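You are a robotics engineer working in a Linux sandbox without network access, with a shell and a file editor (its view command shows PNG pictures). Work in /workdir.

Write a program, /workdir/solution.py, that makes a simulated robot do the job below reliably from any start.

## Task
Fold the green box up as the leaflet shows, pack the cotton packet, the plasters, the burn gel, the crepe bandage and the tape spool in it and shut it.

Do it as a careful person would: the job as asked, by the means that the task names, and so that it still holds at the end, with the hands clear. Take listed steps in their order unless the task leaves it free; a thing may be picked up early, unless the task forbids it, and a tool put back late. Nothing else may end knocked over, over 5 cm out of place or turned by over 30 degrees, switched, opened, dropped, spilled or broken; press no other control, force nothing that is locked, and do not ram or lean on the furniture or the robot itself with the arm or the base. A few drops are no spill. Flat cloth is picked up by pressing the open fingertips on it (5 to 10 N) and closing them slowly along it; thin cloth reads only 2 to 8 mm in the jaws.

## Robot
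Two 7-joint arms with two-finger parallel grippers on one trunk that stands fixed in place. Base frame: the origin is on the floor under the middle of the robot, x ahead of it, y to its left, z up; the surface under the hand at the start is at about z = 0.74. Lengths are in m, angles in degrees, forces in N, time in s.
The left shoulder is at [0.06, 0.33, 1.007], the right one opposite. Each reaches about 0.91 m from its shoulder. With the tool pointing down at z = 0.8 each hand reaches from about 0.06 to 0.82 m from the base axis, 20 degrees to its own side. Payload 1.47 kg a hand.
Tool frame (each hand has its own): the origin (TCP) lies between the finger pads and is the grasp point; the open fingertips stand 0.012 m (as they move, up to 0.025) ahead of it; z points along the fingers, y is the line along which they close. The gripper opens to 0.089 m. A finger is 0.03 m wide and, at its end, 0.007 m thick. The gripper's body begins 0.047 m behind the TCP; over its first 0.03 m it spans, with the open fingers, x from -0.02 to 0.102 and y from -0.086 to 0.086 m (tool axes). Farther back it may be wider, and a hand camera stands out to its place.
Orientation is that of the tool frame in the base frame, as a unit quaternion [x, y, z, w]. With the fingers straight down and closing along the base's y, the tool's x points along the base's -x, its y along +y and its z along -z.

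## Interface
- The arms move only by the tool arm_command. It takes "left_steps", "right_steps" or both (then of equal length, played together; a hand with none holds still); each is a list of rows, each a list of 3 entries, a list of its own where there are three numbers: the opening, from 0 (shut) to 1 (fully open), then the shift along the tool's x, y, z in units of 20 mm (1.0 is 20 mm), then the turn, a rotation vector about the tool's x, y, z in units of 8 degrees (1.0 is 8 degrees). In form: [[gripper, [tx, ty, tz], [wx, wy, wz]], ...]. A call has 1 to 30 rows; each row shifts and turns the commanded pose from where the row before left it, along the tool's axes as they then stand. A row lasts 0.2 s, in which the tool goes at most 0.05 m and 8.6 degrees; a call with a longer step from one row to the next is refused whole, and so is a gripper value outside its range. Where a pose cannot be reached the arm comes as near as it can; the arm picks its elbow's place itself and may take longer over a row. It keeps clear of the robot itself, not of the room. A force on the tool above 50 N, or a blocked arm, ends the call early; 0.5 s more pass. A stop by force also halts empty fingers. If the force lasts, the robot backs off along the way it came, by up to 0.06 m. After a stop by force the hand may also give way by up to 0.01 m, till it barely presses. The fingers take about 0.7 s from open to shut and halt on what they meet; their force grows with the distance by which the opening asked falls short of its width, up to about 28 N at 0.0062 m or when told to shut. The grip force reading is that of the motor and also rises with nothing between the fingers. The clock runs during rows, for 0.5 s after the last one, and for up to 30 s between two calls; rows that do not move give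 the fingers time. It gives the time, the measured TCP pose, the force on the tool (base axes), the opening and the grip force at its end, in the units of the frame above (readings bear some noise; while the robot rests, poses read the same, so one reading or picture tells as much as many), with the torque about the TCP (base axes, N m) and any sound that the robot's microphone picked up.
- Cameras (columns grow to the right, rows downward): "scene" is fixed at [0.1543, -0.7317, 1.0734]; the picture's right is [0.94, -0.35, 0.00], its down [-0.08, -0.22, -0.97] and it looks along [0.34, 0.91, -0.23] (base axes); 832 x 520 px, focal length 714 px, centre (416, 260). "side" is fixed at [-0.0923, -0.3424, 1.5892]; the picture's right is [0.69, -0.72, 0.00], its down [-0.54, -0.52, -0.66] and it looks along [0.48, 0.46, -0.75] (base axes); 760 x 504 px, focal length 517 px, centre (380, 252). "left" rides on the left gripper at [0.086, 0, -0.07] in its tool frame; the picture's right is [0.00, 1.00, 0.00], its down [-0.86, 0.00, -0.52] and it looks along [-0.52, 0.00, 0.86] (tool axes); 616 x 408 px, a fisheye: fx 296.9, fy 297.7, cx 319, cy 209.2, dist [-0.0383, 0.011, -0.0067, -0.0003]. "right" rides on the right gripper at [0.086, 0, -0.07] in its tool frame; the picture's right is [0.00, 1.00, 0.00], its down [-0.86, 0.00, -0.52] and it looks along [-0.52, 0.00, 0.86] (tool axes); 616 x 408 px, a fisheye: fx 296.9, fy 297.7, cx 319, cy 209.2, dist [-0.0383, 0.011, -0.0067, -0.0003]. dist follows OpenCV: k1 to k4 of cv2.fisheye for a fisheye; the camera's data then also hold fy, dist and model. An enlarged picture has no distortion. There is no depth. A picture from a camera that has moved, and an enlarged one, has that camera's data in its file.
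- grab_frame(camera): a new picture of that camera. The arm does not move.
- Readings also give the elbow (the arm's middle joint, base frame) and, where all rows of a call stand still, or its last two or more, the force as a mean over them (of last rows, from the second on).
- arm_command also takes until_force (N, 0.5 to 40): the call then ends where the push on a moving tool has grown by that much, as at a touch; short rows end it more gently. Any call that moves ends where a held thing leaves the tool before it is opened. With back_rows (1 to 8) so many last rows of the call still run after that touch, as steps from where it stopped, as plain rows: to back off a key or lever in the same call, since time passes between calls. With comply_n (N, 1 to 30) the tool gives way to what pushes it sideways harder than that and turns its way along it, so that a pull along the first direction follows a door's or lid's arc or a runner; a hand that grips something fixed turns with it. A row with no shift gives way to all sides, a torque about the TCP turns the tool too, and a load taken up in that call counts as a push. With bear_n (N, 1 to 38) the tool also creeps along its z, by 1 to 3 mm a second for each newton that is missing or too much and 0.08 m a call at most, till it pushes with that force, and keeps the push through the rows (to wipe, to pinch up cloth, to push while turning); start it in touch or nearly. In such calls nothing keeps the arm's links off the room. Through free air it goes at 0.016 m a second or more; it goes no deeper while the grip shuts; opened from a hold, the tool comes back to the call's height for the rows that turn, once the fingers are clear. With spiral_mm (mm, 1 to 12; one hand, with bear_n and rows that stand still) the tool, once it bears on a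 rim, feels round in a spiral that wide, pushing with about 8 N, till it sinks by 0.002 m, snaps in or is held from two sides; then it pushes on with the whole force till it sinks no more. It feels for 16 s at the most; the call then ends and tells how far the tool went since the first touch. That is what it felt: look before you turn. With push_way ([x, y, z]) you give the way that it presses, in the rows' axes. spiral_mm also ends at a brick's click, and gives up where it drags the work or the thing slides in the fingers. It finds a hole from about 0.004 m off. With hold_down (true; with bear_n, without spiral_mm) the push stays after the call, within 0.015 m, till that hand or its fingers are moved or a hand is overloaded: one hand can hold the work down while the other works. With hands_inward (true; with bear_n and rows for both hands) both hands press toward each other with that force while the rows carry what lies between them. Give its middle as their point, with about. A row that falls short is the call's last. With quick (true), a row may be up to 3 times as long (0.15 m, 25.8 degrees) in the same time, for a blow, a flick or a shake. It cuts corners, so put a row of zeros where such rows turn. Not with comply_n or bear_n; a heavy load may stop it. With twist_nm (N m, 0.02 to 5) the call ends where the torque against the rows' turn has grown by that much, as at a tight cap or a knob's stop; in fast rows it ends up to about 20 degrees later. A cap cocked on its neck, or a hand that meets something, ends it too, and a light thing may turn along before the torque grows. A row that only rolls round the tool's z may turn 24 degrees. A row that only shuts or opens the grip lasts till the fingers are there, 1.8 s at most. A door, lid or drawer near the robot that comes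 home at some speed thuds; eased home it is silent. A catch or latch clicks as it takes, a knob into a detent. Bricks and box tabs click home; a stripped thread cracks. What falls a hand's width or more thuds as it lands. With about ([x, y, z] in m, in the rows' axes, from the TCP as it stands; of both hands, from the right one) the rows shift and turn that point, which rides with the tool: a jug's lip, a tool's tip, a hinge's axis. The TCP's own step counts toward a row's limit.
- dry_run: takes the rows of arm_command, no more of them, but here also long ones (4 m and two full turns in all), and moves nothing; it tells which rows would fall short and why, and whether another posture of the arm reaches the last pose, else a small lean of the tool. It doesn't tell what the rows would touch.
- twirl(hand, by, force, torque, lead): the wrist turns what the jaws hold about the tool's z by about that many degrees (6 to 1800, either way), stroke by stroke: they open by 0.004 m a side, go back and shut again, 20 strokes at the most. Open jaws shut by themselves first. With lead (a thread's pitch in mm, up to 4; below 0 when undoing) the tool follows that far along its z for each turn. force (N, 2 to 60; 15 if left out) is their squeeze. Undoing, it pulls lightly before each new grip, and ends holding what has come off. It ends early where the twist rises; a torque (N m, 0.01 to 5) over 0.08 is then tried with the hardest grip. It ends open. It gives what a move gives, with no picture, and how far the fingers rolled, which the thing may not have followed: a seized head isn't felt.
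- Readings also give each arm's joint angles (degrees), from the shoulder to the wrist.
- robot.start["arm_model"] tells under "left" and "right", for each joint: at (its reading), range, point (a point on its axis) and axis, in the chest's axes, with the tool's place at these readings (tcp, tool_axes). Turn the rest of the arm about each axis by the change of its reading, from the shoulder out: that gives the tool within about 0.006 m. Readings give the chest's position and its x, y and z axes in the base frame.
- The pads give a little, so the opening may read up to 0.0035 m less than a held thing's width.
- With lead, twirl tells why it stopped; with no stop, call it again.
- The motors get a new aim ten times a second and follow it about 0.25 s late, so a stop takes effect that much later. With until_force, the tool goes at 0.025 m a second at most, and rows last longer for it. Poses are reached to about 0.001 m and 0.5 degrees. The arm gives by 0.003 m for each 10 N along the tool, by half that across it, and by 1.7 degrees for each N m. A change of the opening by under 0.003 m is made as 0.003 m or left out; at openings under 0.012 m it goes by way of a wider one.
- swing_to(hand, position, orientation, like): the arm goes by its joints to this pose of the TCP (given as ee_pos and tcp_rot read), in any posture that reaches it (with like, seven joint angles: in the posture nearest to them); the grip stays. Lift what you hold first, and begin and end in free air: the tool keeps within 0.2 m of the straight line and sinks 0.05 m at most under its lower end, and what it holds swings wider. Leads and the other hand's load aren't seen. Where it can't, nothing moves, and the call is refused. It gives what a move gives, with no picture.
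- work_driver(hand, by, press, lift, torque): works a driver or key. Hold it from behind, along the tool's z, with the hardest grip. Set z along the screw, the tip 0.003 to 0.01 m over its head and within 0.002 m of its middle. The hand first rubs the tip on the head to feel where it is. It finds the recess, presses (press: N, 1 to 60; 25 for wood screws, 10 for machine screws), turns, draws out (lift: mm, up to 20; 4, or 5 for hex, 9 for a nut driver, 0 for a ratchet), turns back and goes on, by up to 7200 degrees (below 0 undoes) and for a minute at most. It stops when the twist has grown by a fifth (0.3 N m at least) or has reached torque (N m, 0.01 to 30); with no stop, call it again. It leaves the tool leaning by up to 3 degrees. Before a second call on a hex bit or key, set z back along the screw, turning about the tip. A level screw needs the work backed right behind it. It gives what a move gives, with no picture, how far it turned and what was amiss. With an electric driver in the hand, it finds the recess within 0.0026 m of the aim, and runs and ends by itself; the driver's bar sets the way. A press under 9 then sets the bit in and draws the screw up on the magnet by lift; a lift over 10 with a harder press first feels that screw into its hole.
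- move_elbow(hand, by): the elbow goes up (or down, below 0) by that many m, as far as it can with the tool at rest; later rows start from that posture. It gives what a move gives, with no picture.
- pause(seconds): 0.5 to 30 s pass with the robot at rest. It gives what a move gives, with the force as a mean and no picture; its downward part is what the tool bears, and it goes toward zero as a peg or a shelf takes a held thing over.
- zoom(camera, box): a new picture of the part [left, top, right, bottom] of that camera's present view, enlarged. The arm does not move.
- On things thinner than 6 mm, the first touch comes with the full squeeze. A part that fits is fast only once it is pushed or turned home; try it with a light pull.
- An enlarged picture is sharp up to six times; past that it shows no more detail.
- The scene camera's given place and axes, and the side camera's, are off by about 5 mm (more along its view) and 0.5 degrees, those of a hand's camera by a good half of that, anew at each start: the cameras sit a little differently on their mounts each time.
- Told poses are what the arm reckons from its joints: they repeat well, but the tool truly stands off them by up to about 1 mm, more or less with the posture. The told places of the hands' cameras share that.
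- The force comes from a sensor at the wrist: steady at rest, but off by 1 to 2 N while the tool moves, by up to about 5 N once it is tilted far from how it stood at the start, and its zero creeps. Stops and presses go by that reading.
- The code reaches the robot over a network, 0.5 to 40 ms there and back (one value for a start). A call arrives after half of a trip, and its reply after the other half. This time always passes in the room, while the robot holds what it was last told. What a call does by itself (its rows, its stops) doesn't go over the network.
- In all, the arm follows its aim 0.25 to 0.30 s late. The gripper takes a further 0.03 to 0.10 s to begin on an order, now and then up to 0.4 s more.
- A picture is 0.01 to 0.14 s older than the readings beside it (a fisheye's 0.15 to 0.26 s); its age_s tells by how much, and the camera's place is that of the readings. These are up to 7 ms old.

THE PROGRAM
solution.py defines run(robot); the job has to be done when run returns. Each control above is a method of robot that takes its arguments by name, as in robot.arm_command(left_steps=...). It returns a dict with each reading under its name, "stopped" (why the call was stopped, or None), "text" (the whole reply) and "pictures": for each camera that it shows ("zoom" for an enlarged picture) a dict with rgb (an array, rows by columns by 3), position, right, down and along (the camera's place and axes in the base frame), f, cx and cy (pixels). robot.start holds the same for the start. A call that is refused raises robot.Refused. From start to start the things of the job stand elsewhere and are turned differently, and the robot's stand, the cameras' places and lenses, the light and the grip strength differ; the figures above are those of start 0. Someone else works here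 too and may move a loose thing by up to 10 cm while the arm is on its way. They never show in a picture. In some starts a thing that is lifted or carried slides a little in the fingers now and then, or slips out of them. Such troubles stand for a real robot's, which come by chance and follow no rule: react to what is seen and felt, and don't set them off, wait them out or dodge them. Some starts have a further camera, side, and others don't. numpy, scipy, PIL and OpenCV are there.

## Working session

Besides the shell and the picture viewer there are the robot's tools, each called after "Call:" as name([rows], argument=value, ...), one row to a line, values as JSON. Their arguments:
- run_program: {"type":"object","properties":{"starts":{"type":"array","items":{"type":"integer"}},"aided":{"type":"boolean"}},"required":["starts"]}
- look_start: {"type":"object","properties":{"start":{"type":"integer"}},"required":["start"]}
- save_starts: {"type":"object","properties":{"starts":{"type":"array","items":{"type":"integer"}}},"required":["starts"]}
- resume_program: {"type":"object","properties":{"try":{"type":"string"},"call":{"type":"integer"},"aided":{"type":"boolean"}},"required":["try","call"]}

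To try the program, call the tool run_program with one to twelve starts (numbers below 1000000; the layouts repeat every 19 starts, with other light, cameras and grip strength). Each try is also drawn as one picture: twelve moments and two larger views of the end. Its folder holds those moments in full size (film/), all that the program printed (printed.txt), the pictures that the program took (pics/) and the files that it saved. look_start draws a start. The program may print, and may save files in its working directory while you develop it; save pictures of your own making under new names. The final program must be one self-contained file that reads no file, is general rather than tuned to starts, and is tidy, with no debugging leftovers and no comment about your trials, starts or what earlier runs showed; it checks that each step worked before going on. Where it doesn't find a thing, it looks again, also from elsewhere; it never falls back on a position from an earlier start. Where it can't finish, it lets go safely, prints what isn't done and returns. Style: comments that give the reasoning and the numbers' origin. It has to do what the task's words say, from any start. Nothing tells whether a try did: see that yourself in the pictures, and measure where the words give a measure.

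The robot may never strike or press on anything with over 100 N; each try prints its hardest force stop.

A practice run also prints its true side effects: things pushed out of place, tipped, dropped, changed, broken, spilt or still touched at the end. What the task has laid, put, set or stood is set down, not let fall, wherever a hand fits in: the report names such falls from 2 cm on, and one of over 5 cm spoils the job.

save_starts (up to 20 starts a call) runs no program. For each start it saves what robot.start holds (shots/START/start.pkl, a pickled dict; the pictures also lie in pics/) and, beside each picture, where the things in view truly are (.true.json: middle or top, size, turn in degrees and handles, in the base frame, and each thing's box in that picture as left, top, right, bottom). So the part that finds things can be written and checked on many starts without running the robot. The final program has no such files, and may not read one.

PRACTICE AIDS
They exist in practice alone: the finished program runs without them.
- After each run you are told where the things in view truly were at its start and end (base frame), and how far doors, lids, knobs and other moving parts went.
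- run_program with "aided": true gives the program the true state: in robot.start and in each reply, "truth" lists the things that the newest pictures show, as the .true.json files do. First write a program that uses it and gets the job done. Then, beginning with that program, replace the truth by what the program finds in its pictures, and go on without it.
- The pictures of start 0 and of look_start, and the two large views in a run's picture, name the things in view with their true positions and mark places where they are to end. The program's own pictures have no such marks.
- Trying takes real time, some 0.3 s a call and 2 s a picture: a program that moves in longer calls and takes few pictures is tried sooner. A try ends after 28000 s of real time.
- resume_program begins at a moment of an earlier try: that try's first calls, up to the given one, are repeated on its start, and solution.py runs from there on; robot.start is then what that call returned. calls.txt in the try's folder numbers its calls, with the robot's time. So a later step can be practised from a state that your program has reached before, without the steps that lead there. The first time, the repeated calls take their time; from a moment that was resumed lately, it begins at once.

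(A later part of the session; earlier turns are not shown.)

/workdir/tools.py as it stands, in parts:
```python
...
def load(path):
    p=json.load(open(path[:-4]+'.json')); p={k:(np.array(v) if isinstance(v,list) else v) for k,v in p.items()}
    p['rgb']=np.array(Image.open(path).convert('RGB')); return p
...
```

View /tmp/a.png

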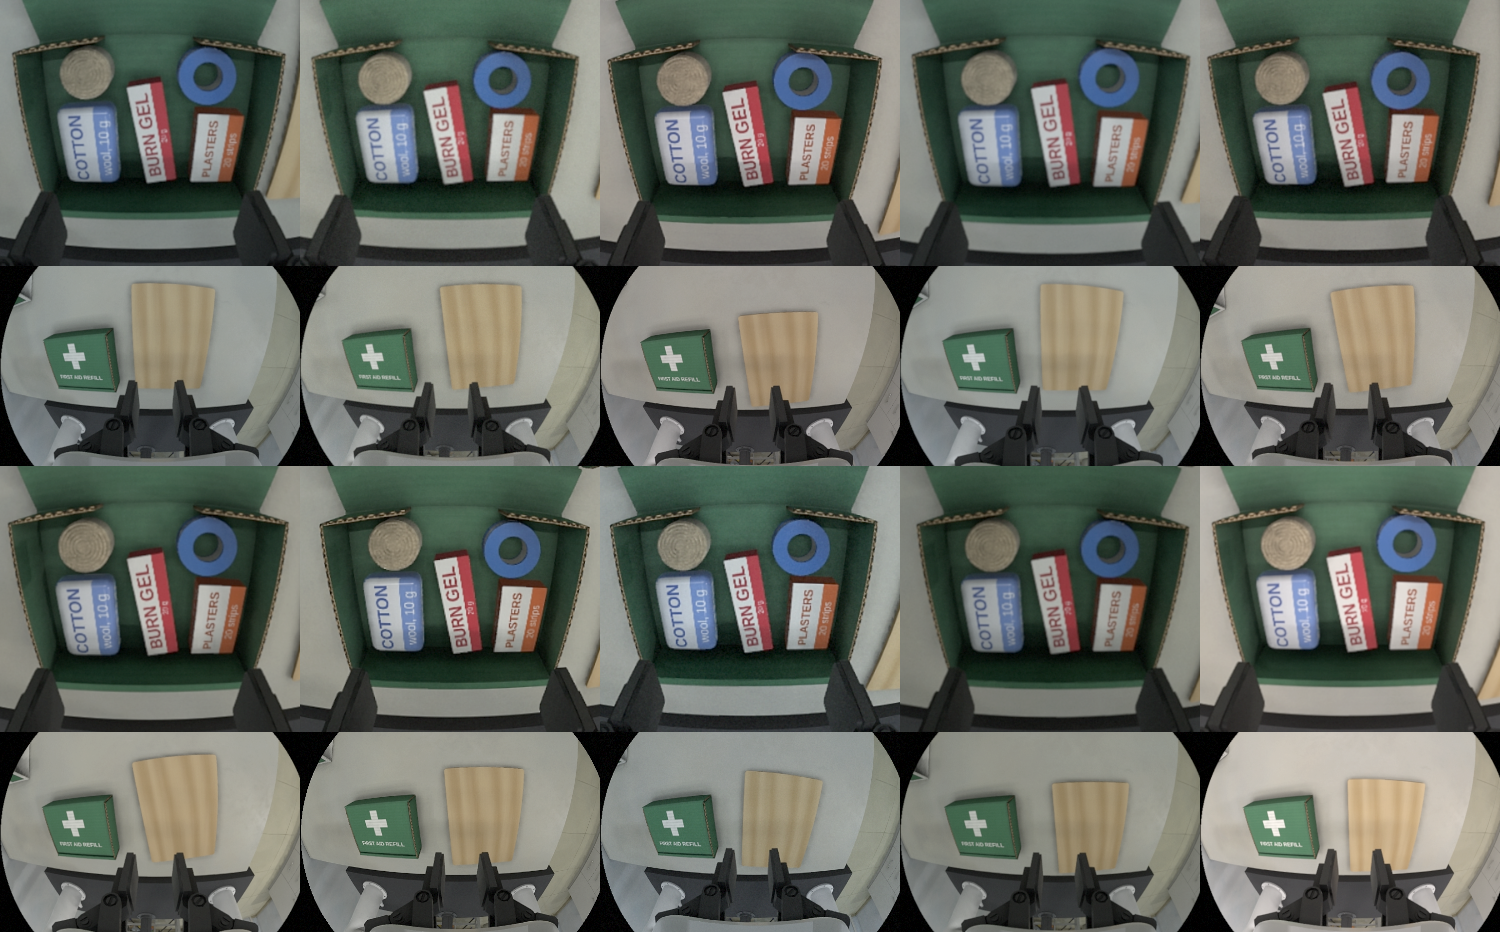

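Call:
run_program(starts=[1027,1028,1029,1030,1031,1032,1033,1034,1035])

```text
start 1027: the program ran to its end; ended at 859 s after 593 calls; force stops 0; side effects: none; picture: runs/131_start1027/film.png
truly, at the start (base frame, m): green box middle [0.397, 0.182, 0.741], turned -103.0 degrees; cotton packet middle [0.515, -0.05, 0.761], turned -78.0 degrees; green box inside top [0.399, 0.181, 0.743], turned -103.0 degrees; plasters middle [0.439, -0.146, 0.759], turned -92.0 degrees; burn gel middle [0.328, -0.105, 0.76], turned -82.0 degrees; crepe bandage middle [0.521, -0.146, 0.761], turned -86.0 degrees; tape spool middle [0.417, -0.049, 0.758], turned -86.0 degrees; green box left back ear middle [0.524, 0.279, 0.741], turned to 0.0 degrees (shut 90.0, open 0.0); green box back wall middle [0.498, 0.158, 0.741], turned to -0.0 degrees (shut 90.0, open 0.0); green box left side middle [0.424, 0.302, 0.741], turned to -0.0 degrees (shut 90.0, open 0.0); green box left lid wing middle [0.621, 0.245, 0.741], turned to 0.0 degrees (shut 90.0, open 0.0); green box lid middle [0.593, 0.137, 0.741], turned to 0.0 degrees (shut 90.0, open 0.0); goods board middle [0.426, -0.098, 0.744], turned -86.0 degrees; green box left front ear middle [0.324, 0.324, 0.741], turned to -0.0 degrees (shut 90.0, open 0.0); green box front wall middle [0.296, 0.205, 0.741], turned to -0.0 degrees (shut 90.0, open 0.0); green box right back ear middle [0.469, 0.039, 0.741], turned to 0.0 degrees (shut 90.0, open 0.0)
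truly, at the end (base frame, m): green box middle [0.393, 0.154, 0.741], turned -90.0 degrees; cotton packet middle [0.372, 0.208, 0.755], turned 0.0 degrees; green box inside top [0.395, 0.154, 0.743], turned -90.0 degrees; plasters middle [0.368, 0.092, 0.753], turned 0.0 degrees; burn gel middle [0.381, 0.15, 0.754], turned 9.0 degrees; crepe bandage middle [0.438, 0.204, 0.755], turned 16.0 degrees; tape spool middle [0.434, 0.106, 0.752], turned -16.0 degrees; green box left lid wing middle [0.398, 0.246, 0.773], turned to 90.0 degrees (shut 90.0, open 0.0); green box right lid wing middle [0.396, 0.063, 0.773], turned to 90.2 degrees (shut 90.0, open 0.0); goods board middle [0.426, -0.098, 0.744], turned -86.0 degrees; green box left side middle [0.394, 0.251, 0.768], turned to 90.5 degrees (shut 90.0, open 0.0); green box left back ear middle [0.467, 0.221, 0.768], turned to 89.5 degrees (shut 90.0, open 0.0); green box right side middle [0.392, 0.058, 0.768], turned to 90.7 degrees (shut 90.0, open 0.0); green box right back ear middle [0.466, 0.087, 0.768], turned to 89.5 degrees (shut 90.0, open 0.0); green box lid middle [0.4, 0.154, 0.794], turned to 93.0 degrees (shut 90.0, open 0.0); green box back wall middle [0.471, 0.154, 0.768], turned to 87.6 degrees (shut 90.0, open 0.0)
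truly, parts that move: green box left back ear turns from 90 (shut) to 0 (open) degrees: 0 at the start, -58.7 to 164.3 on the way, 89.5 at the end; green box back wall turns from 90 (shut) to 0 (open) degrees: -0 at the start, -0.1 to 87.6 on the way, 87.6 at the end; green box left side turns from 90 (shut) to 0 (open) degrees: -0 at the start, -0 to 154.9 on the way, 90.5 at the end; green box left lid wing turns from 90 (shut) to 0 (open) degrees: 0 at the start, 0 to 153.4 on the way, 90 at the end; green box lid turns from 90 (shut) to 0 (open) degrees: 0 at the start, -0.4 to 93 on the way, 93 at the end; green box left front ear turns from 90 (shut) to 0 (open) degrees: -0 at the start, -58.8 to 161.5 on the way, 89.6 at the end; green box front wall turns from 90 (shut) to 0 (open) degrees: -0 at the start, -0 to 90.6 on the way, 89.5 at the end; green box right back ear turns from 90 (shut) to 0 (open) degrees: 0 at the start, -67.6 to 167.8 on the way, 89.5 at the end
Trouble with packing the crepe bandage: it slipped out of the fingers
The box is folded, packed and shut.

start 1028: the program ran to its end; ended at 827 s after 583 calls; force stops 0; side effects: none; picture: runs/131_start1028/film.png
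truly, at the start (base frame, m): green box middle [0.379, 0.145, 0.741], turned -91.0 degrees; cotton packet middle [0.493, -0.08, 0.761], turned -84.0 degrees; green box inside top [0.381, 0.145, 0.743], turned -91.0 degrees; plasters middle [0.408, -0.167, 0.759], turned -98.0 degrees; burn gel middle [0.302, -0.114, 0.76], turned -88.0 degrees; crepe bandage middle [0.49, -0.176, 0.761], turned -92.0 degrees; tape spool middle [0.397, -0.068, 0.758], turned -92.0 degrees; goods board middle [0.4, -0.118, 0.744], turned -92.0 degrees; green box right back ear middle [0.479, 0.02, 0.741], turned to 0.0 degrees (shut 90.0, open 0.0); green box right side middle [0.377, 0.022, 0.741], turned to 0.0 degrees (shut 90.0, open 0.0); green box right lid wing middle [0.582, 0.029, 0.741], turned to 0.0 degrees (shut 90.0, open 0.0); green box left side middle [0.381, 0.268, 0.741], turned to 0.0 degrees (shut 90.0, open 0.0); green box back wall middle [0.482, 0.143, 0.741], turned to -0.0 degrees (shut 90.0, open 0.0); green box left back ear middle [0.484, 0.266, 0.741], turned to 0.0 degrees (shut 90.0, open 0.0); green box front wall middle [0.276, 0.147, 0.741], turned to -0.0 degrees (shut 90.0, open 0.0); green box right front ear middle [0.274, 0.024, 0.741], turned to -0.0 degrees (shut 90.0, open 0.0)
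truly, at the end (base frame, m): green box middle [0.392, 0.156, 0.741], turned -90.0 degrees; cotton packet middle [0.371, 0.21, 0.755], turned 0.0 degrees; green box inside top [0.394, 0.156, 0.743], turned -90.0 degrees; plasters middle [0.368, 0.094, 0.753], turned 0.0 degrees; burn gel middle [0.381, 0.15, 0.754], turned 10.0 degrees; crepe bandage middle [0.437, 0.204, 0.755], turned 10.0 degrees; tape spool middle [0.435, 0.108, 0.752], turned -22.0 degrees; green box left lid wing middle [0.396, 0.247, 0.774], turned to 90.7 degrees (shut 90.0, open 0.0); green box right lid wing middle [0.396, 0.064, 0.774], turned to 90.4 degrees (shut 90.0, open 0.0); green box left side middle [0.392, 0.251, 0.768], turned to 91.3 degrees (shut 90.0, open 0.0); green box left back ear middle [0.466, 0.222, 0.767], turned to 89.5 degrees (shut 90.0, open 0.0); green box right side middle [0.392, 0.059, 0.768], turned to 90.8 degrees (shut 90.0, open 0.0); green box right back ear middle [0.465, 0.089, 0.768], turned to 89.5 degrees (shut 90.0, open 0.0); goods board middle [0.4, -0.118, 0.744], turned -92.0 degrees; green box lid middle [0.399, 0.156, 0.794], turned to 92.9 degrees (shut 90.0, open 0.0); green box back wall middle [0.47, 0.155, 0.768], turned to 87.6 degrees (shut 90.0, open 0.0)
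truly, parts that move: green box right back ear turns from 90 (shut) to 0 (open) degrees: 0 at the start, -64.8 to 168.3 on the way, 89.5 at the end; green box right side turns from 90 (shut) to 0 (open) degrees: 0 at the start, 0 to 156.7 on the way, 90.8 at the end; green box right lid wing turns from 90 (shut) to 0 (open) degrees: 0 at the start, 0 to 153.7 on the way, 90.4 at the end; green box left side turns from 90 (shut) to 0 (open) degrees: 0 at the start, 0 to 157.7 on the way, 91.3 at the end; green box back wall turns from 90 (shut) to 0 (open) degrees: -0 at the start, -0.1 to 87.6 on the way, 87.6 at the end; green box left back ear turns from 90 (shut) to 0 (open) degrees: 0 at the start, -68.1 to 164.8 on the way, 89.5 at the end; green box front wall turns from 90 (shut) to 0 (open) degrees: -0 at the start, -0 to 90.6 on the way, 89.5 at the end; green box right front ear turns from 90 (shut) to 0 (open) degrees: -0 at the start, -64.8 to 163.9 on the way, 89.6 at the end
The box is folded, packed and shut.

start 1029: the program ran to its end; ended at 1015 s after 695 calls; force stops 0; side effects: none; picture: runs/131_start1029/film.png
truly, at the start (base frame, m): green box middle [0.381, 0.203, 0.741], turned -112.0 degrees; cotton packet middle [0.506, -0.071, 0.761], turned -82.0 degrees; green box inside top [0.383, 0.202, 0.743], turned -112.0 degrees; plasters middle [0.424, -0.162, 0.759], turned -96.0 degrees; burn gel middle [0.316, -0.115, 0.76], turned -86.0 degrees; crepe bandage middle [0.506, -0.167, 0.761], turned -90.0 degrees; tape spool middle [0.409, -0.064, 0.758], turned -90.0 degrees; green box back wall middle [0.477, 0.165, 0.741], turned to -0.0 degrees (shut 90.0, open 0.0); goods board middle [0.414, -0.114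, 0.744], turned -90.0 degrees; green box right back ear middle [0.431, 0.051, 0.741], turned to 0.0 degrees (shut 90.0, open 0.0); green box right side middle [0.336, 0.088, 0.741], turned to 0.0 degrees (shut 90.0, open 0.0); green box lid middle [0.568, 0.129, 0.741], turned to 0.0 degrees (shut 90.0, open 0.0); green box left back ear middle [0.522, 0.279, 0.741], turned to 0.0 degrees (shut 90.0, open 0.0); green box left side middle [0.427, 0.317, 0.741], turned to 0.0 degrees (shut 90.0, open 0.0); green box front wall middle [0.285, 0.241, 0.741], turned to -0.0 degrees (shut 90.0, open 0.0); green box right lid wing middle [0.53, 0.023, 0.741], turned to 0.0 degrees (shut 90.0, open 0.0)
truly, at the end (base frame, m): green box middle [0.392, 0.156, 0.741], turned -90.0 degrees; cotton packet middle [0.371, 0.211, 0.755], turned 1.0 degrees; green box inside top [0.393, 0.156, 0.743], turned -90.0 degrees; plasters middle [0.369, 0.094, 0.753], turned 0.0 degrees; burn gel middle [0.381, 0.15, 0.754], turned 10.0 degrees; crepe bandage middle [0.437, 0.208, 0.755], turned 114.0 degrees; tape spool middle [0.436, 0.109, 0.752], turned -20.0 degrees; green box left lid wing middle [0.395, 0.249, 0.773], turned to 89.5 degrees (shut 90.0, open 0.0); green box right lid wing middle [0.396, 0.065, 0.773], turned to 90.7 degrees (shut 90.0, open 0.0); green box left side middle [0.391, 0.252, 0.768], turned to 91.3 degrees (shut 90.0, open 0.0); green box left back ear middle [0.465, 0.223, 0.767], turned to 89.5 degrees (shut 90.0, open 0.0); green box right side middle [0.392, 0.06, 0.768], turned to 90.5 degrees (shut 90.0, open 0.0); goods board middle [0.414, -0.114, 0.744], turned -90.0 degrees; green box right back ear middle [0.466, 0.09, 0.768], turned to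 89.5 degrees (shut 90.0, open 0.0); green box lid middle [0.399, 0.156, 0.794], turned to 93.0 degrees (shut 90.0, open 0.0); green box back wall middle [0.469, 0.157, 0.768], turned to 87.6 degrees (shut 90.0, open 0.0)
truly, parts that move: green box back wall turns from 90 (shut) to 0 (open) degrees: -0 at the start, -0.2 to 87.6 on the way, 87.6 at the end; green box right back ear turns from 90 (shut) to 0 (open) degrees: 0 at the start, -68.4 to 167 on the way, 89.5 at the end; green box right side turns from 90 (shut) to 0 (open) degrees: 0 at the start, 0 to 157.8 on the way, 90.5 at the end; green box lid turns from 90 (shut) to 0 (open) degrees: 0 at the start, -0.4 to 93 on the way, 93 at the end; green box left back ear turns from 90 (shut) to 0 (open) degrees: 0 at the start, -69.4 to 164.2 on the way, 89.5 at the end; green box left side turns from 90 (shut) to 0 (open) degrees: 0 at the start, 0 to 158.1 on the way, 91.3 at the end; green box front wall turns from 90 (shut) to 0 (open) degrees: -0 at the start, -0 to 90.6 on the way, 89.5 at the end; green box right lid wing turns from 90 (shut) to 0 (open) degrees: 0 at the start, 0 to 154.6 on the way, 90.7 at the end
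Trouble with packing the plasters: it is no longer where it was
Trouble with packing the burn gel: it slipped out of the fingers
Trouble with packing the crepe bandage: it slipped out of the fingers
Trouble with packing the crepe bandage: it slipped out of the fingers
Trouble with packing the crepe bandage: it slipped out of the fingers
The box is folded, packed and shut.

start 1030: the program ran to its end; ended at 896 s after 616 calls; force stops 0; side effects: none; picture: runs/131_start1030/film.png
truly, at the start (base frame, m): green box middle [0.405, 0.203, 0.741], turned -107.0 degrees; cotton packet middle [0.503, -0.071, 0.761], turned -77.0 degrees; green box inside top [0.407, 0.202, 0.743], turned -107.0 degrees; plasters middle [0.429, -0.168, 0.759], turned -91.0 degrees; burn gel middle [0.317, -0.13, 0.76], turned -81.0 degrees; crepe bandage middle [0.512, -0.166, 0.761], turned -85.0 degrees; tape spool middle [0.406, -0.072, 0.758], turned -85.0 degrees; goods board middle [0.415, -0.121, 0.744], turned -85.0 degrees; green box back wall middle [0.504, 0.172, 0.741], turned to -0.0 degrees (shut 90.0, open 0.0); green box right side middle [0.369, 0.085, 0.741], turned to 0.0 degrees (shut 90.0, open 0.0); green box right back ear middle [0.467, 0.055, 0.741], turned to 0.0 degrees (shut 90.0, open 0.0); green box front wall middle [0.306, 0.233, 0.741], turned to -0.0 degrees (shut 90.0, open 0.0); green box left side middle [0.441, 0.32, 0.741], turned to 0.0 degrees (shut 90.0, open 0.0); green box left back ear middle [0.539, 0.29, 0.741], turned to 0.0 degrees (shut 90.0, open 0.0); green box wall top middle [0.278, 0.242, 0.741], turned to -0.0 degrees (shut 90.0, open 0.0); green box right front ear middle [0.271, 0.115, 0.741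], turned to -0.0 degrees (shut 90.0, open 0.0)
truly, at the end (base frame, m): green box middle [0.393, 0.156, 0.741], turned -90.0 degrees; cotton packet middle [0.372, 0.209, 0.755], turned 0.0 degrees; green box inside top [0.394, 0.156, 0.743], turned -90.0 degrees; plasters middle [0.367, 0.093, 0.753], turned 0.0 degrees; burn gel middle [0.384, 0.151, 0.754], turned 10.0 degrees; crepe bandage middle [0.439, 0.205, 0.755], turned 20.0 degrees; tape spool middle [0.435, 0.108, 0.752], turned -15.0 degrees; green box left lid wing middle [0.397, 0.248, 0.774], turned to 89.9 degrees (shut 90.0, open 0.0); green box right lid wing middle [0.397, 0.064, 0.774], turned to 90.3 degrees (shut 90.0, open 0.0); green box left side middle [0.393, 0.252, 0.768], turned to 91.3 degrees (shut 90.0, open 0.0); green box right side middle [0.393, 0.06, 0.768], turned to 90.8 degrees (shut 90.0, open 0.0); green box left back ear middle [0.466, 0.223, 0.767], turned to 89.5 degrees (shut 90.0, open 0.0); green box right back ear middle [0.466, 0.089, 0.768], turned to 89.5 degrees (shut 90.0, open 0.0); goods board middle [0.415, -0.121, 0.744], turned -85.0 degrees; green box lid middle [0.4, 0.156, 0.794], turned to 92.8 degrees (shut 90.0, open 0.0); green box back wall middle [0.47, 0.156, 0.768], turned to 87.6 degrees (shut 90.0, open 0.0)
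truly, parts that move: green box back wall turns from 90 (shut) to 0 (open) degrees: -0 at the start, -0.1 to 87.6 on the way, 87.6 at the end; green box right side turns from 90 (shut) to 0 (open) degrees: 0 at the start, 0 to 157.7 on the way, 90.8 at the end; green box right back ear turns from 90 (shut) to 0 (open) degrees: 0 at the start, -68.2 to 166.7 on the way, 89.5 at the end; green box front wall turns from 90 (shut) to 0 (open) degrees: -0 at the start, -0 to 90.6 on the way, 89.5 at the end; green box left side turns from 90 (shut) to 0 (open) degrees: 0 at the start, 0 to 157.7 on the way, 91.3 at the end; green box left back ear turns from 90 (shut) to 0 (open) degrees: 0 at the start, -68.1 to 165.2 on the way, 89.5 at the end; green box wall top turns from 90 (shut) to 0 (open) degrees: -0 at the start, -0 to 97.5 on the way, 93.5 at the end; green box right front ear turns from 90 (shut) to 0 (open) degrees: -0 at the start, -68.3 to 164.8 on the way, 89.6 at the end
Trouble with packing the cotton packet: a finger came down on something
Trouble with packing the crepe bandage: it slipped out of the fingers
The box is folded, packed and shut.

start 1031: the program ran to its end; ended at 854 s after 586 calls; force stops 0; side effects: none; picture: runs/131_start1031/film.png
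truly, at the start (base frame, m): green box middle [0.42, 0.165, 0.741], turned -105.0 degrees; cotton packet middle [0.515, -0.048, 0.761], turned -73.0 degrees; green box inside top [0.421, 0.164, 0.743], turned -105.0 degrees; plasters middle [0.447, -0.15, 0.759], turned -87.0 degrees; burn gel middle [0.333, -0.119, 0.76], turned -77.0 degrees; crepe bandage middle [0.529, -0.143, 0.761], turned -81.0 degrees; tape spool middle [0.418, -0.055, 0.758], turned -81.0 degrees; green box left back ear middle [0.55, 0.257, 0.741], turned to 0.0 degrees (shut 90.0, open 0.0); green box back wall middle [0.52, 0.138, 0.741], turned to 0.0 degrees (shut 90.0, open 0.0); green box left side middle [0.451, 0.284, 0.741], turned to -0.0 degrees (shut 90.0, open 0.0); green box left lid wing middle [0.646, 0.221, 0.741], turned to 0.0 degrees (shut 90.0, open 0.0); green box lid middle [0.614, 0.113, 0.741], turned to 0.0 degrees (shut 90.0, open 0.0); goods board middle [0.43, -0.104, 0.744], turned -81.0 degrees; green box right back ear middle [0.487, 0.019, 0.741], turned to -0.0 degrees (shut 90.0, open 0.0); green box left front ear middle [0.352, 0.31, 0.741], turned to -0.0 degrees (shut 90.0, open 0.0); green box front wall middle [0.32, 0.191, 0.741], turned to -0.0 degrees (shut 90.0, open 0.0)
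truly, at the end (base frame, m): green box middle [0.393, 0.156, 0.741], turned -90.0 degrees; cotton packet middle [0.373, 0.208, 0.755], turned 0.0 degrees; plasters middle [0.367, 0.091, 0.753], turned 0.0 degrees; burn gel middle [0.381, 0.15, 0.754], turned 10.0 degrees; crepe bandage middle [0.437, 0.205, 0.755], turned 21.0 degrees; tape spool middle [0.435, 0.108, 0.752], turned -11.0 degrees; green box right lid wing middle [0.397, 0.064, 0.774], turned to 90.5 degrees (shut 90.0, open 0.0); green box left lid wing middle [0.397, 0.248, 0.774], turned to 90.3 degrees (shut 90.0, open 0.0); goods board middle [0.43, -0.104, 0.744], turned -81.0 degrees; green box right side middle [0.393, 0.06, 0.768], turned to 90.8 degrees (shut 90.0, open 0.0); green box left side middle [0.393, 0.252, 0.768], turned to 91.3 degrees (shut 90.0, open 0.0); green box right back ear middle [0.466, 0.089, 0.768], turned to 89.5 degrees (shut 90.0, open 0.0); green box left back ear middle [0.467, 0.222, 0.767], turned to 89.5 degrees (shut 90.0, open 0.0); green box lid middle [0.4, 0.156, 0.794], turned to 92.7 degrees (shut 90.0, open 0.0); green box back wall middle [0.471, 0.156, 0.768], turned to 87.6 degrees (shut 90.0, open 0.0); green box left front ear middle [0.32, 0.223, 0.767], turned to 89.6 degrees (shut 90.0, open 0.0)
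truly, parts that move: green box left back ear turns from 90 (shut) to 0 (open) degrees: 0 at the start, -68.4 to 165.1 on the way, 89.5 at the end; green box back wall turns from 90 (shut) to 0 (open) degrees: 0 at the start, -0.1 to 87.6 on the way, 87.6 at the end; green box left side turns from 90 (shut) to 0 (open) degrees: -0 at the start, -0 to 157.8 on the way, 91.3 at the end; green box left lid wing turns from 90 (shut) to 0 (open) degrees: 0 at the start, 0 to 153.4 on the way, 90.3 at the end; green box lid turns from 90 (shut) to 0 (open) degrees: 0 at the start, -0.3 to 92.7 on the way, 92.7 at the end; green box right back ear turns from 90 (shut) to 0 (open) degrees: -0 at the start, -69.2 to 168.4 on the way, 89.5 at the end; green box left front ear turns from 90 (shut) to 0 (open) degrees: -0 at the start, -68.4 to 163.4 on the way, 89.6 at the end; green box front wall turns from 90 (shut) to 0 (open) degrees: -0 at the start, -0 to 90.6 on the way, 89.5 at the end
Trouble with packing the plasters: it is no longer where it was
The box is folded, packed and shut.

start 1032: the program ran to its end; ended at 825 s after 567 calls; force stops 0; side effects: none; picture: runs/131_start1032/film.png
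truly, at the start (base frame, m): green box middle [0.379, 0.168, 0.741], turned -107.0 degrees; cotton packet middle [0.465, -0.063, 0.761], turned -71.0 degrees; green box inside top [0.381, 0.167, 0.743], turned -107.0 degrees; plasters middle [0.401, -0.166, 0.759], turned -85.0 degrees; burn gel middle [0.286, -0.139, 0.76], turned -75.0 degrees; crepe bandage middle [0.483, -0.157, 0.761], turned -79.0 degrees; tape spool middle [0.368, -0.073, 0.758], turned -79.0 degrees; goods board middle [0.382, -0.121, 0.744], turned -79.0 degrees; green box back wall middle [0.478, 0.137, 0.741], turned to -0.0 degrees (shut 90.0, open 0.0); green box left back ear middle [0.514, 0.254, 0.741], turned to 0.0 degrees (shut 90.0, open 0.0); green box left side middle [0.416, 0.285, 0.741], turned to -0.0 degrees (shut 90.0, open 0.0); green box right back ear middle [0.44, 0.02, 0.741], turned to 0.0 degrees (shut 90.0, open 0.0); green box right side middle [0.342, 0.05, 0.741], turned to 0.0 degrees (shut 90.0, open 0.0); green box lid middle [0.571, 0.107, 0.741], turned to 0.0 degrees (shut 90.0, open 0.0); green box front wall middle [0.281, 0.198, 0.741], turned to -0.0 degrees (shut 90.0, open 0.0); green box left lid wing middle [0.608, 0.213, 0.741], turned to 0.0 degrees (shut 90.0, open 0.0)
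truly, at the end (base frame, m): green box middle [0.393, 0.154, 0.741], turned -91.0 degrees; cotton packet middle [0.375, 0.208, 0.755], turned -1.0 degrees; green box inside top [0.395, 0.154, 0.743], turned -91.0 degrees; plasters middle [0.369, 0.092, 0.753], turned -1.0 degrees; burn gel middle [0.385, 0.149, 0.754], turned 9.0 degrees; crepe bandage middle [0.439, 0.204, 0.755], turned 22.0 degrees; tape spool middle [0.436, 0.107, 0.752], turned -9.0 degrees; green box left lid wing middle [0.398, 0.246, 0.773], turned to 90.7 degrees (shut 90.0, open 0.0); green box left side middle [0.394, 0.25, 0.768], turned to 91.3 degrees (shut 90.0, open 0.0); green box right lid wing middle [0.396, 0.062, 0.773], turned to 89.7 degrees (shut 90.0, open 0.0); green box left back ear middle [0.467, 0.22, 0.767], turned to 89.5 degrees (shut 90.0, open 0.0); green box right side middle [0.392, 0.058, 0.768], turned to 91.0 degrees (shut 90.0, open 0.0); green box right back ear middle [0.466, 0.087, 0.767], turned to 89.5 degrees (shut 90.0, open 0.0); goods board middle [0.382, -0.121, 0.744], turned -79.0 degrees; green box lid middle [0.4, 0.154, 0.793], turned to 93.3 degrees (shut 90.0, open 0.0); green box back wall middle [0.471, 0.154, 0.768], turned to 87.7 degrees (shut 90.0, open 0.0)
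truly, parts that move: green box back wall turns from 90 (shut) to 0 (open) degrees: -0 at the start, -0.1 to 87.7 on the way, 87.7 at the end; green box left back ear turns from 90 (shut) to 0 (open) degrees: 0 at the start, -68.3 to 164.9 on the way, 89.5 at the end; green box left side turns from 90 (shut) to 0 (open) degrees: -0 at the start, -0 to 157.7 on the way, 91.3 at the end; green box right back ear turns from 90 (shut) to 0 (open) degrees: 0 at the start, -60.7 to 168.3 on the way, 89.5 at the end; green box right side turns from 90 (shut) to 0 (open) degrees: 0 at the start, 0 to 155.4 on the way, 91 at the end; green box lid turns from 90 (shut) to 0 (open) degrees: 0 at the start, -0.3 to 93.3 on the way, 93.3 at the end; green box front wall turns from 90 (shut) to 0 (open) degrees: -0 at the start, -0 to 90.6 on the way, 89.5 at the end; green box left lid wing turns from 90 (shut) to 0 (open) degrees: 0 at the start, 0 to 154.4 on the way, 90.7 at the end
The box is folded, packed and shut.

start 1033: the program ran to its end; ended at 847 s after 584 calls; force stops 0; side effects: none; picture: runs/131_start1033/film.png
truly, at the start (base frame, m): green box middle [0.374, 0.158, 0.741], turned -100.0 degrees; cotton packet middle [0.473, -0.076, 0.761], turned -88.0 degrees; green box inside top [0.376, 0.158, 0.743], turned -100.0 degrees; plasters middle [0.382, -0.158, 0.759], turned -102.0 degrees; burn gel middle [0.279, -0.1, 0.76], turned -92.0 degrees; crepe bandage middle [0.463, -0.172, 0.761], turned -96.0 degrees; tape spool middle [0.377, -0.059, 0.758], turned -96.0 degrees; green box back wall middle [0.476, 0.141, 0.741], turned to -0.0 degrees (shut 90.0, open 0.0); goods board middle [0.377, -0.109, 0.744], turned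 -96.0 degrees; green box left back ear middle [0.496, 0.262, 0.741], turned to 0.0 degrees (shut 90.0, open 0.0); green box left side middle [0.395, 0.28, 0.741], turned to 0.0 degrees (shut 90.0, open 0.0); green box lid middle [0.572, 0.124, 0.741], turned to 0.0 degrees (shut 90.0, open 0.0); green box right back ear middle [0.454, 0.02, 0.741], turned to 0.0 degrees (shut 90.0, open 0.0); green box right side middle [0.353, 0.037, 0.741], turned to 0.0 degrees (shut 90.0, open 0.0); green box front wall middle [0.272, 0.176, 0.741], turned to -0.0 degrees (shut 90.0, open 0.0); green box left lid wing middle [0.595, 0.234, 0.741], turned to 0.0 degrees (shut 90.0, open 0.0)
truly, at the end (base frame, m): green box middle [0.392, 0.156, 0.741], turned -90.0 degrees; cotton packet middle [0.372, 0.209, 0.755], turned 0.0 degrees; green box inside top [0.394, 0.156, 0.743], turned -90.0 degrees; plasters middle [0.369, 0.092, 0.753], turned 0.0 degrees; burn gel middle [0.382, 0.15, 0.754], turned 10.0 degrees; crepe bandage middle [0.439, 0.206, 0.755], turned 6.0 degrees; tape spool middle [0.434, 0.108, 0.752], turned -29.0 degrees; green box left lid wing middle [0.396, 0.248, 0.774], turned to 90.4 degrees (shut 90.0, open 0.0); green box right lid wing middle [0.396, 0.064, 0.774], turned to 89.5 degrees (shut 90.0, open 0.0); green box left side middle [0.392, 0.252, 0.768], turned to 91.3 degrees (shut 90.0, open 0.0); green box right side middle [0.392, 0.06, 0.768], turned to 90.7 degrees (shut 90.0, open 0.0); green box left back ear middle [0.466, 0.222, 0.767], turned to 89.5 degrees (shut 90.0, open 0.0); green box right back ear middle [0.466, 0.089, 0.768], turned to 89.5 degrees (shut 90.0, open 0.0); goods board middle [0.377, -0.109, 0.744], turned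 -96.0 degrees; green box lid middle [0.399, 0.156, 0.794], turned to 92.8 degrees (shut 90.0, open 0.0); green box back wall middle [0.47, 0.156, 0.768], turned to 87.6 degrees (shut 90.0, open 0.0)
truly, parts that move: green box back wall turns from 90 (shut) to 0 (open) degrees: -0 at the start, -0 to 87.6 on the way, 87.6 at the end; green box left back ear turns from 90 (shut) to 0 (open) degrees: 0 at the start, -67.3 to 165.6 on the way, 89.5 at the end; green box left side turns from 90 (shut) to 0 (open) degrees: 0 at the start, 0 to 157.5 on the way, 91.3 at the end; green box lid turns from 90 (shut) to 0 (open) degrees: 0 at the start, -0.5 to 92.8 on the way, 92.8 at the end; green box right back ear turns from 90 (shut) to 0 (open) degrees: 0 at the start, -68.3 to 166.5 on the way, 89.5 at the end; green box right side turns from 90 (shut) to 0 (open) degrees: 0 at the start, 0 to 157.8 on the way, 90.7 at the end; green box front wall turns from 90 (shut) to 0 (open) degrees: -0 at the start, -0 to 90.6 on the way, 89.5 at the end; green box left lid wing turns from 90 (shut) to 0 (open) degrees: 0 at the start, 0 to 153.9 on the way, 90.4 at the end
Trouble with packing the tape spool: it is no longer where it was
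The box is folded, packed and shut.

start 1034: the program ran to its end; ended at 837 s after 564 calls; force stops 0; side effects: none; picture: runs/131_start1034/film.png
truly, at the start (base frame, m): green box middle [0.396, 0.154, 0.741], turned -104.0 degrees; cotton packet middle [0.53, -0.088, 0.761], turned -89.0 degrees; green box inside top [0.398, 0.154, 0.743], turned -104.0 degrees; plasters middle [0.437, -0.167, 0.759], turned -103.0 degrees; burn gel middle [0.336, -0.107, 0.76], turned -93.0 degrees; crepe bandage middle [0.518, -0.183, 0.761], turned -97.0 degrees; tape spool middle [0.434, -0.068, 0.758], turned -97.0 degrees; green box back wall middle [0.497, 0.13, 0.741], turned to -0.0 degrees (shut 90.0, open 0.0); green box left side middle [0.426, 0.274, 0.741], turned to 0.0 degrees (shut 90.0, open 0.0); green box left back ear middle [0.525, 0.249, 0.741], turned to 0.0 degrees (shut 90.0, open 0.0); green box front wall middle [0.296, 0.178, 0.741], turned to -0.0 degrees (shut 90.0, open 0.0); green box left front ear middle [0.326, 0.298, 0.741], turned to -0.0 degrees (shut 90.0, open 0.0); green box wall top middle [0.267, 0.185, 0.741], turned to -0.0 degrees (shut 90.0, open 0.0); green box right side middle [0.367, 0.034, 0.741], turned to 0.0 degrees (shut 90.0, open 0.0); green box right back ear middle [0.467, 0.01, 0.741], turned to 0.0 degrees (shut 90.0, open 0.0); green box lid middle [0.592, 0.106, 0.741], turned to 0.0 degrees (shut 90.0, open 0.0)
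truly, at the end (base frame, m): green box middle [0.394, 0.156, 0.741], turned -90.0 degrees; cotton packet middle [0.372, 0.211, 0.755], turned 0.0 degrees; green box inside top [0.396, 0.156, 0.743], turned -90.0 degrees; plasters middle [0.37, 0.094, 0.753], turned 0.0 degrees; burn gel middle [0.383, 0.151, 0.754], turned 10.0 degrees; tape spool middle [0.436, 0.108, 0.752], turned -27.0 degrees; green box left lid wing middle [0.399, 0.248, 0.773], turned to 89.5 degrees (shut 90.0, open 0.0); green box right lid wing middle [0.397, 0.064, 0.773], turned to 89.3 degrees (shut 90.0, open 0.0); green box left side middle [0.395, 0.252, 0.768], turned to 91.3 degrees (shut 90.0, open 0.0); green box right side middle [0.393, 0.06, 0.768], turned to 90.8 degrees (shut 90.0, open 0.0); green box left back ear middle [0.468, 0.222, 0.767], turned to 89.5 degrees (shut 90.0, open 0.0); goods board middle [0.433, -0.118, 0.744], turned -97.0 degrees; green box right back ear middle [0.467, 0.089, 0.768], turned to 89.5 degrees (shut 90.0, open 0.0); green box lid middle [0.401, 0.156, 0.794], turned to 93.0 degrees (shut 90.0, open 0.0); green box back wall middle [0.472, 0.155, 0.768], turned to 87.6 degrees (shut 90.0, open 0.0); green box left front ear middle [0.321, 0.223, 0.767], turned to 89.6 degrees (shut 90.0, open 0.0)
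truly, parts that move: green box back wall turns from 90 (shut) to 0 (open) degrees: -0 at the start, -0.1 to 87.6 on the way, 87.6 at the end; green box left side turns from 90 (shut) to 0 (open) degrees: 0 at the start, 0 to 156.7 on the way, 91.3 at the end; green box left back ear turns from 90 (shut) to 0 (open) degrees: 0 at the start, -64.7 to 165.5 on the way, 89.5 at the end; green box front wall turns from 90 (shut) to 0 (open) degrees: -0 at the start, -0 to 90.6 on the way, 89.5 at the end; green box left front ear turns from 90 (shut) to 0 (open) degrees: -0 at the start, -64.7 to 162.6 on the way, 89.6 at the end; green box wall top turns from 90 (shut) to 0 (open) degrees: -0 at the start, -0 to 97.7 on the way, 93.5 at the end; green box right side turns from 90 (shut) to 0 (open) degrees: 0 at the start, 0 to 157.9 on the way, 90.8 at the end; green box right back ear turns from 90 (shut) to 0 (open) degrees: 0 at the start, -68.9 to 167.6 on the way, 89.5 at the end
The box is folded, packed and shut.

start 1035: the program ran to its end; ended at 910 s after 621 calls; force stops 0; side effects: none; picture: runs/131_start1035/film.png
truly, at the start (base frame, m): green box middle [0.425, 0.153, 0.741], turned -107.0 degrees; cotton packet middle [0.506, -0.079, 0.761], turned -80.0 degrees; green box inside top [0.427, 0.152, 0.743], turned -107.0 degrees; plasters middle [0.427, -0.172, 0.759], turned -94.0 degrees; burn gel middle [0.318, -0.128, 0.76], turned -84.0 degrees; crepe bandage middle [0.51, -0.175, 0.761], turned -88.0 degrees; tape spool middle [0.409, -0.074, 0.758], turned -88.0 degrees; goods board middle [0.416, -0.124, 0.744], turned -88.0 degrees; green box back wall middle [0.524, 0.122, 0.741], turned to -0.0 degrees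 (shut 90.0, open 0.0); green box front wall middle [0.326, 0.183, 0.741], turned to -0.0 degrees (shut 90.0, open 0.0); green box left side middle [0.461, 0.27, 0.741], turned to 0.0 degrees (shut 90.0, open 0.0); green box wall top middle [0.298, 0.192, 0.741], turned to -0.0 degrees (shut 90.0, open 0.0); green box right side middle [0.389, 0.035, 0.741], turned to 0.0 degrees (shut 90.0, open 0.0); green box left back ear middle [0.559, 0.24, 0.741], turned to 0.0 degrees (shut 90.0, open 0.0); green box left front ear middle [0.363, 0.301, 0.741], turned to -0.0 degrees (shut 90.0, open 0.0); green box inner wall middle [0.27, 0.201, 0.741], turned to -0.0 degrees (shut 90.0, open 0.0)
truly, at the end (base frame, m): green box middle [0.393, 0.156, 0.741], turned -90.0 degrees; cotton packet middle [0.372, 0.211, 0.755], turned -1.0 degrees; green box inside top [0.394, 0.156, 0.743], turned -90.0 degrees; plasters middle [0.368, 0.095, 0.753], turned -1.0 degrees; burn gel middle [0.382, 0.151, 0.754], turned 9.0 degrees; crepe bandage middle [0.438, 0.205, 0.755], turned 14.0 degrees; tape spool middle [0.436, 0.108, 0.752], turned -18.0 degrees; green box left lid wing middle [0.397, 0.248, 0.773], turned to 90.5 degrees (shut 90.0, open 0.0); green box right lid wing middle [0.396, 0.064, 0.773], turned to 89.3 degrees (shut 90.0, open 0.0); green box left side middle [0.393, 0.252, 0.768], turned to 91.3 degrees (shut 90.0, open 0.0); green box left back ear middle [0.466, 0.222, 0.767], turned to 89.5 degrees (shut 90.0, open 0.0); green box right side middle [0.392, 0.06, 0.768], turned to 90.8 degrees (shut 90.0, open 0.0); green box right back ear middle [0.466, 0.089, 0.768], turned to 89.5 degrees (shut 90.0, open 0.0); goods board middle [0.416, -0.124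, 0.744], turned -88.0 degrees; green box lid middle [0.4, 0.156, 0.793], turned to 93.2 degrees (shut 90.0, open 0.0); green box back wall middle [0.47, 0.156, 0.768], turned to 87.7 degrees (shut 90.0, open 0.0)
truly, parts that move: green box back wall turns from 90 (shut) to 0 (open) degrees: -0 at the start, -0.1 to 87.7 on the way, 87.7 at the end; green box front wall turns from 90 (shut) to 0 (open) degrees: -0 at the start, -0 to 90.6 on the way, 89.5 at the end; green box left side turns from 90 (shut) to 0 (open) degrees: 0 at the start, 0 to 157.7 on the way, 91.3 at the end; green box wall top turns from 90 (shut) to 0 (open) degrees: -0 at the start, -0 to 97.8 on the way, 93.5 at the end; green box right side turns from 90 (shut) to 0 (open) degrees: 0 at the start, 0 to 157.6 on the way, 90.8 at the end; green box left back ear turns from 90 (shut) to 0 (open) degrees: 0 at the start, -68 to 164.1 on the way, 89.5 at the end; green box left front ear turns from 90 (shut) to 0 (open) degrees: -0 at the start, -68.1 to 164 on the way, 89.6 at the end; green box inner wall turns from 90 (shut) to 0 (open) degrees: -0 at the start, -0.5 to 111.9 on the way, 85.8 at the end
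Trouble with packing the cotton packet: it slipped out of the fingers
Trouble with packing the cotton packet: the fingers found no room beside it
The box is folded, packed and shut.
```

```bash
cd /workdir && python3 - <<'E'
import glob,json,os,cv2,numpy as np
rows=[[],[]]
for s in range(1027,1036):
    fs=sorted(glob.glob(f'runs/131_start{s}/pics/*right.json'),key=lambda f:int(os.path.basename(f).split('_')[0]))
    inb=[f for f in fs if abs(json.load(open(f))['position'][1]-0.156)<0.02 and 0.94<json.load(open(f))['position'][2]<0.97]
    a=cv2.imread(inb[-1][:-4]+'png'); b=cv2.imread(fs[-1][:-4]+'png')
    rows[0].append(cv2.resize(a[20:340,140:500],(300,266))); rows[1].append(cv2.resize(b,(300,200)))
for r in rows: r.append(r[0]*0)
im=np.vstack([np.hstack(rows[0][:5]),np.hstack(rows[1][:5]),np.hstack(rows[0][5:]),np.hstack(rows[1][5:])])
cv2.imwrite('/tmp/b.png',((im/255.)**0.7*255).astype(np.uint8))
E
cmp solution.py dev/final_130.py && cmp solution.py runs/131_start1035/solution.py && echo same
grep -n -i -E 'open\(|truth|imwrite|pickle|harness|debug|TODO|trial|start [0-9]|earlier run|print\(' solution.py; grep -H -E 'Trouble|Not right' runs/13[01]_*/printed.txt | sed 's/runs\/13._start//; s/\/printed.txt//'
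```

```text
same
825:                print(f"Not right yet: {what}.")
827:                print(f"Trouble with {what}: {mishap}")
1479:        print("The box is folded, packed and shut.")
1481:        print(f"Stopped: {reason}. Not done: {'; '.join(step[0] for step in plan)}.")
1019:Not right yet: bringing the blank into reach.
1019:Not right yet: bringing the blank into reach.
1021:Trouble with packing the burn gel: a finger came down on something
1024:Trouble with packing the cotton packet: a finger came down on something
1026:Trouble with packing the crepe bandage: it slipped out of the fingers
1027:Trouble with packing the crepe bandage: it slipped out of the fingers
1029:Trouble with packing the plasters: it is no longer where it was
1029:Trouble with packing the burn gel: it slipped out of the fingers
1029:Trouble with packing the crepe bandage: it slipped out of the fingers
1029:Trouble with packing the crepe bandage: it slipped out of the fingers
1029:Trouble with packing the crepe bandage: it slipped out of the fingers
1030:Trouble with packing the cotton packet: a finger came down on something
1030:Trouble with packing the crepe bandage: it slipped out of the fingers
1031:Trouble with packing the plasters: it is no longer where it was
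1033:Trouble with packing the tape spool: it is no longer where it was
1035:Trouble with packing the cotton packet: it slipped out of the fingers
1035:Trouble with packing the cotton packet: the fingers found no room beside it
```

View /tmp/b.png

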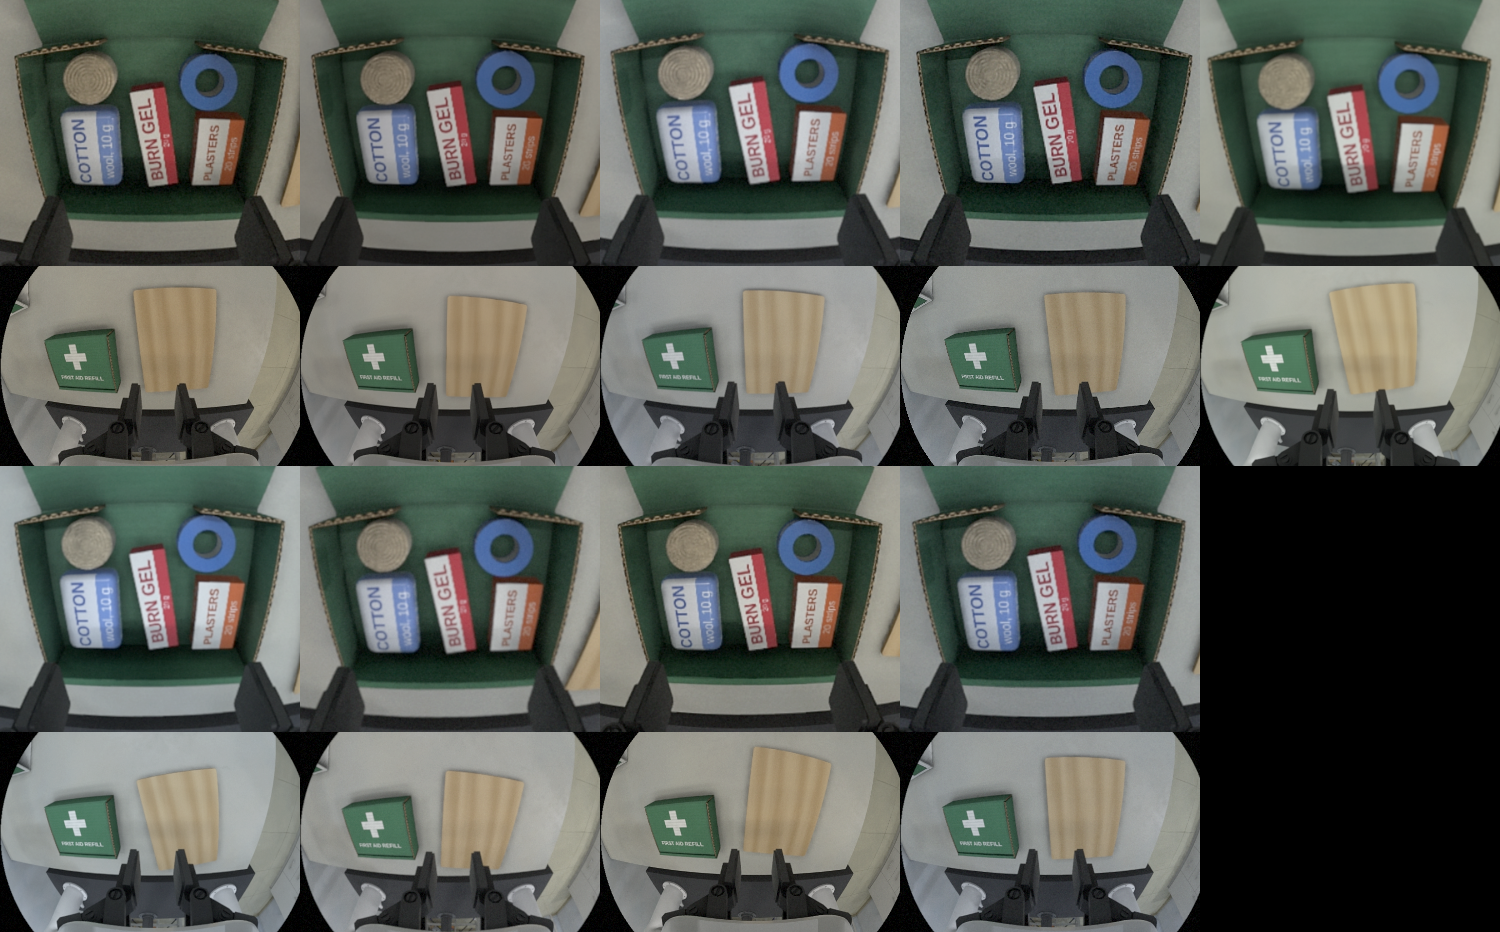

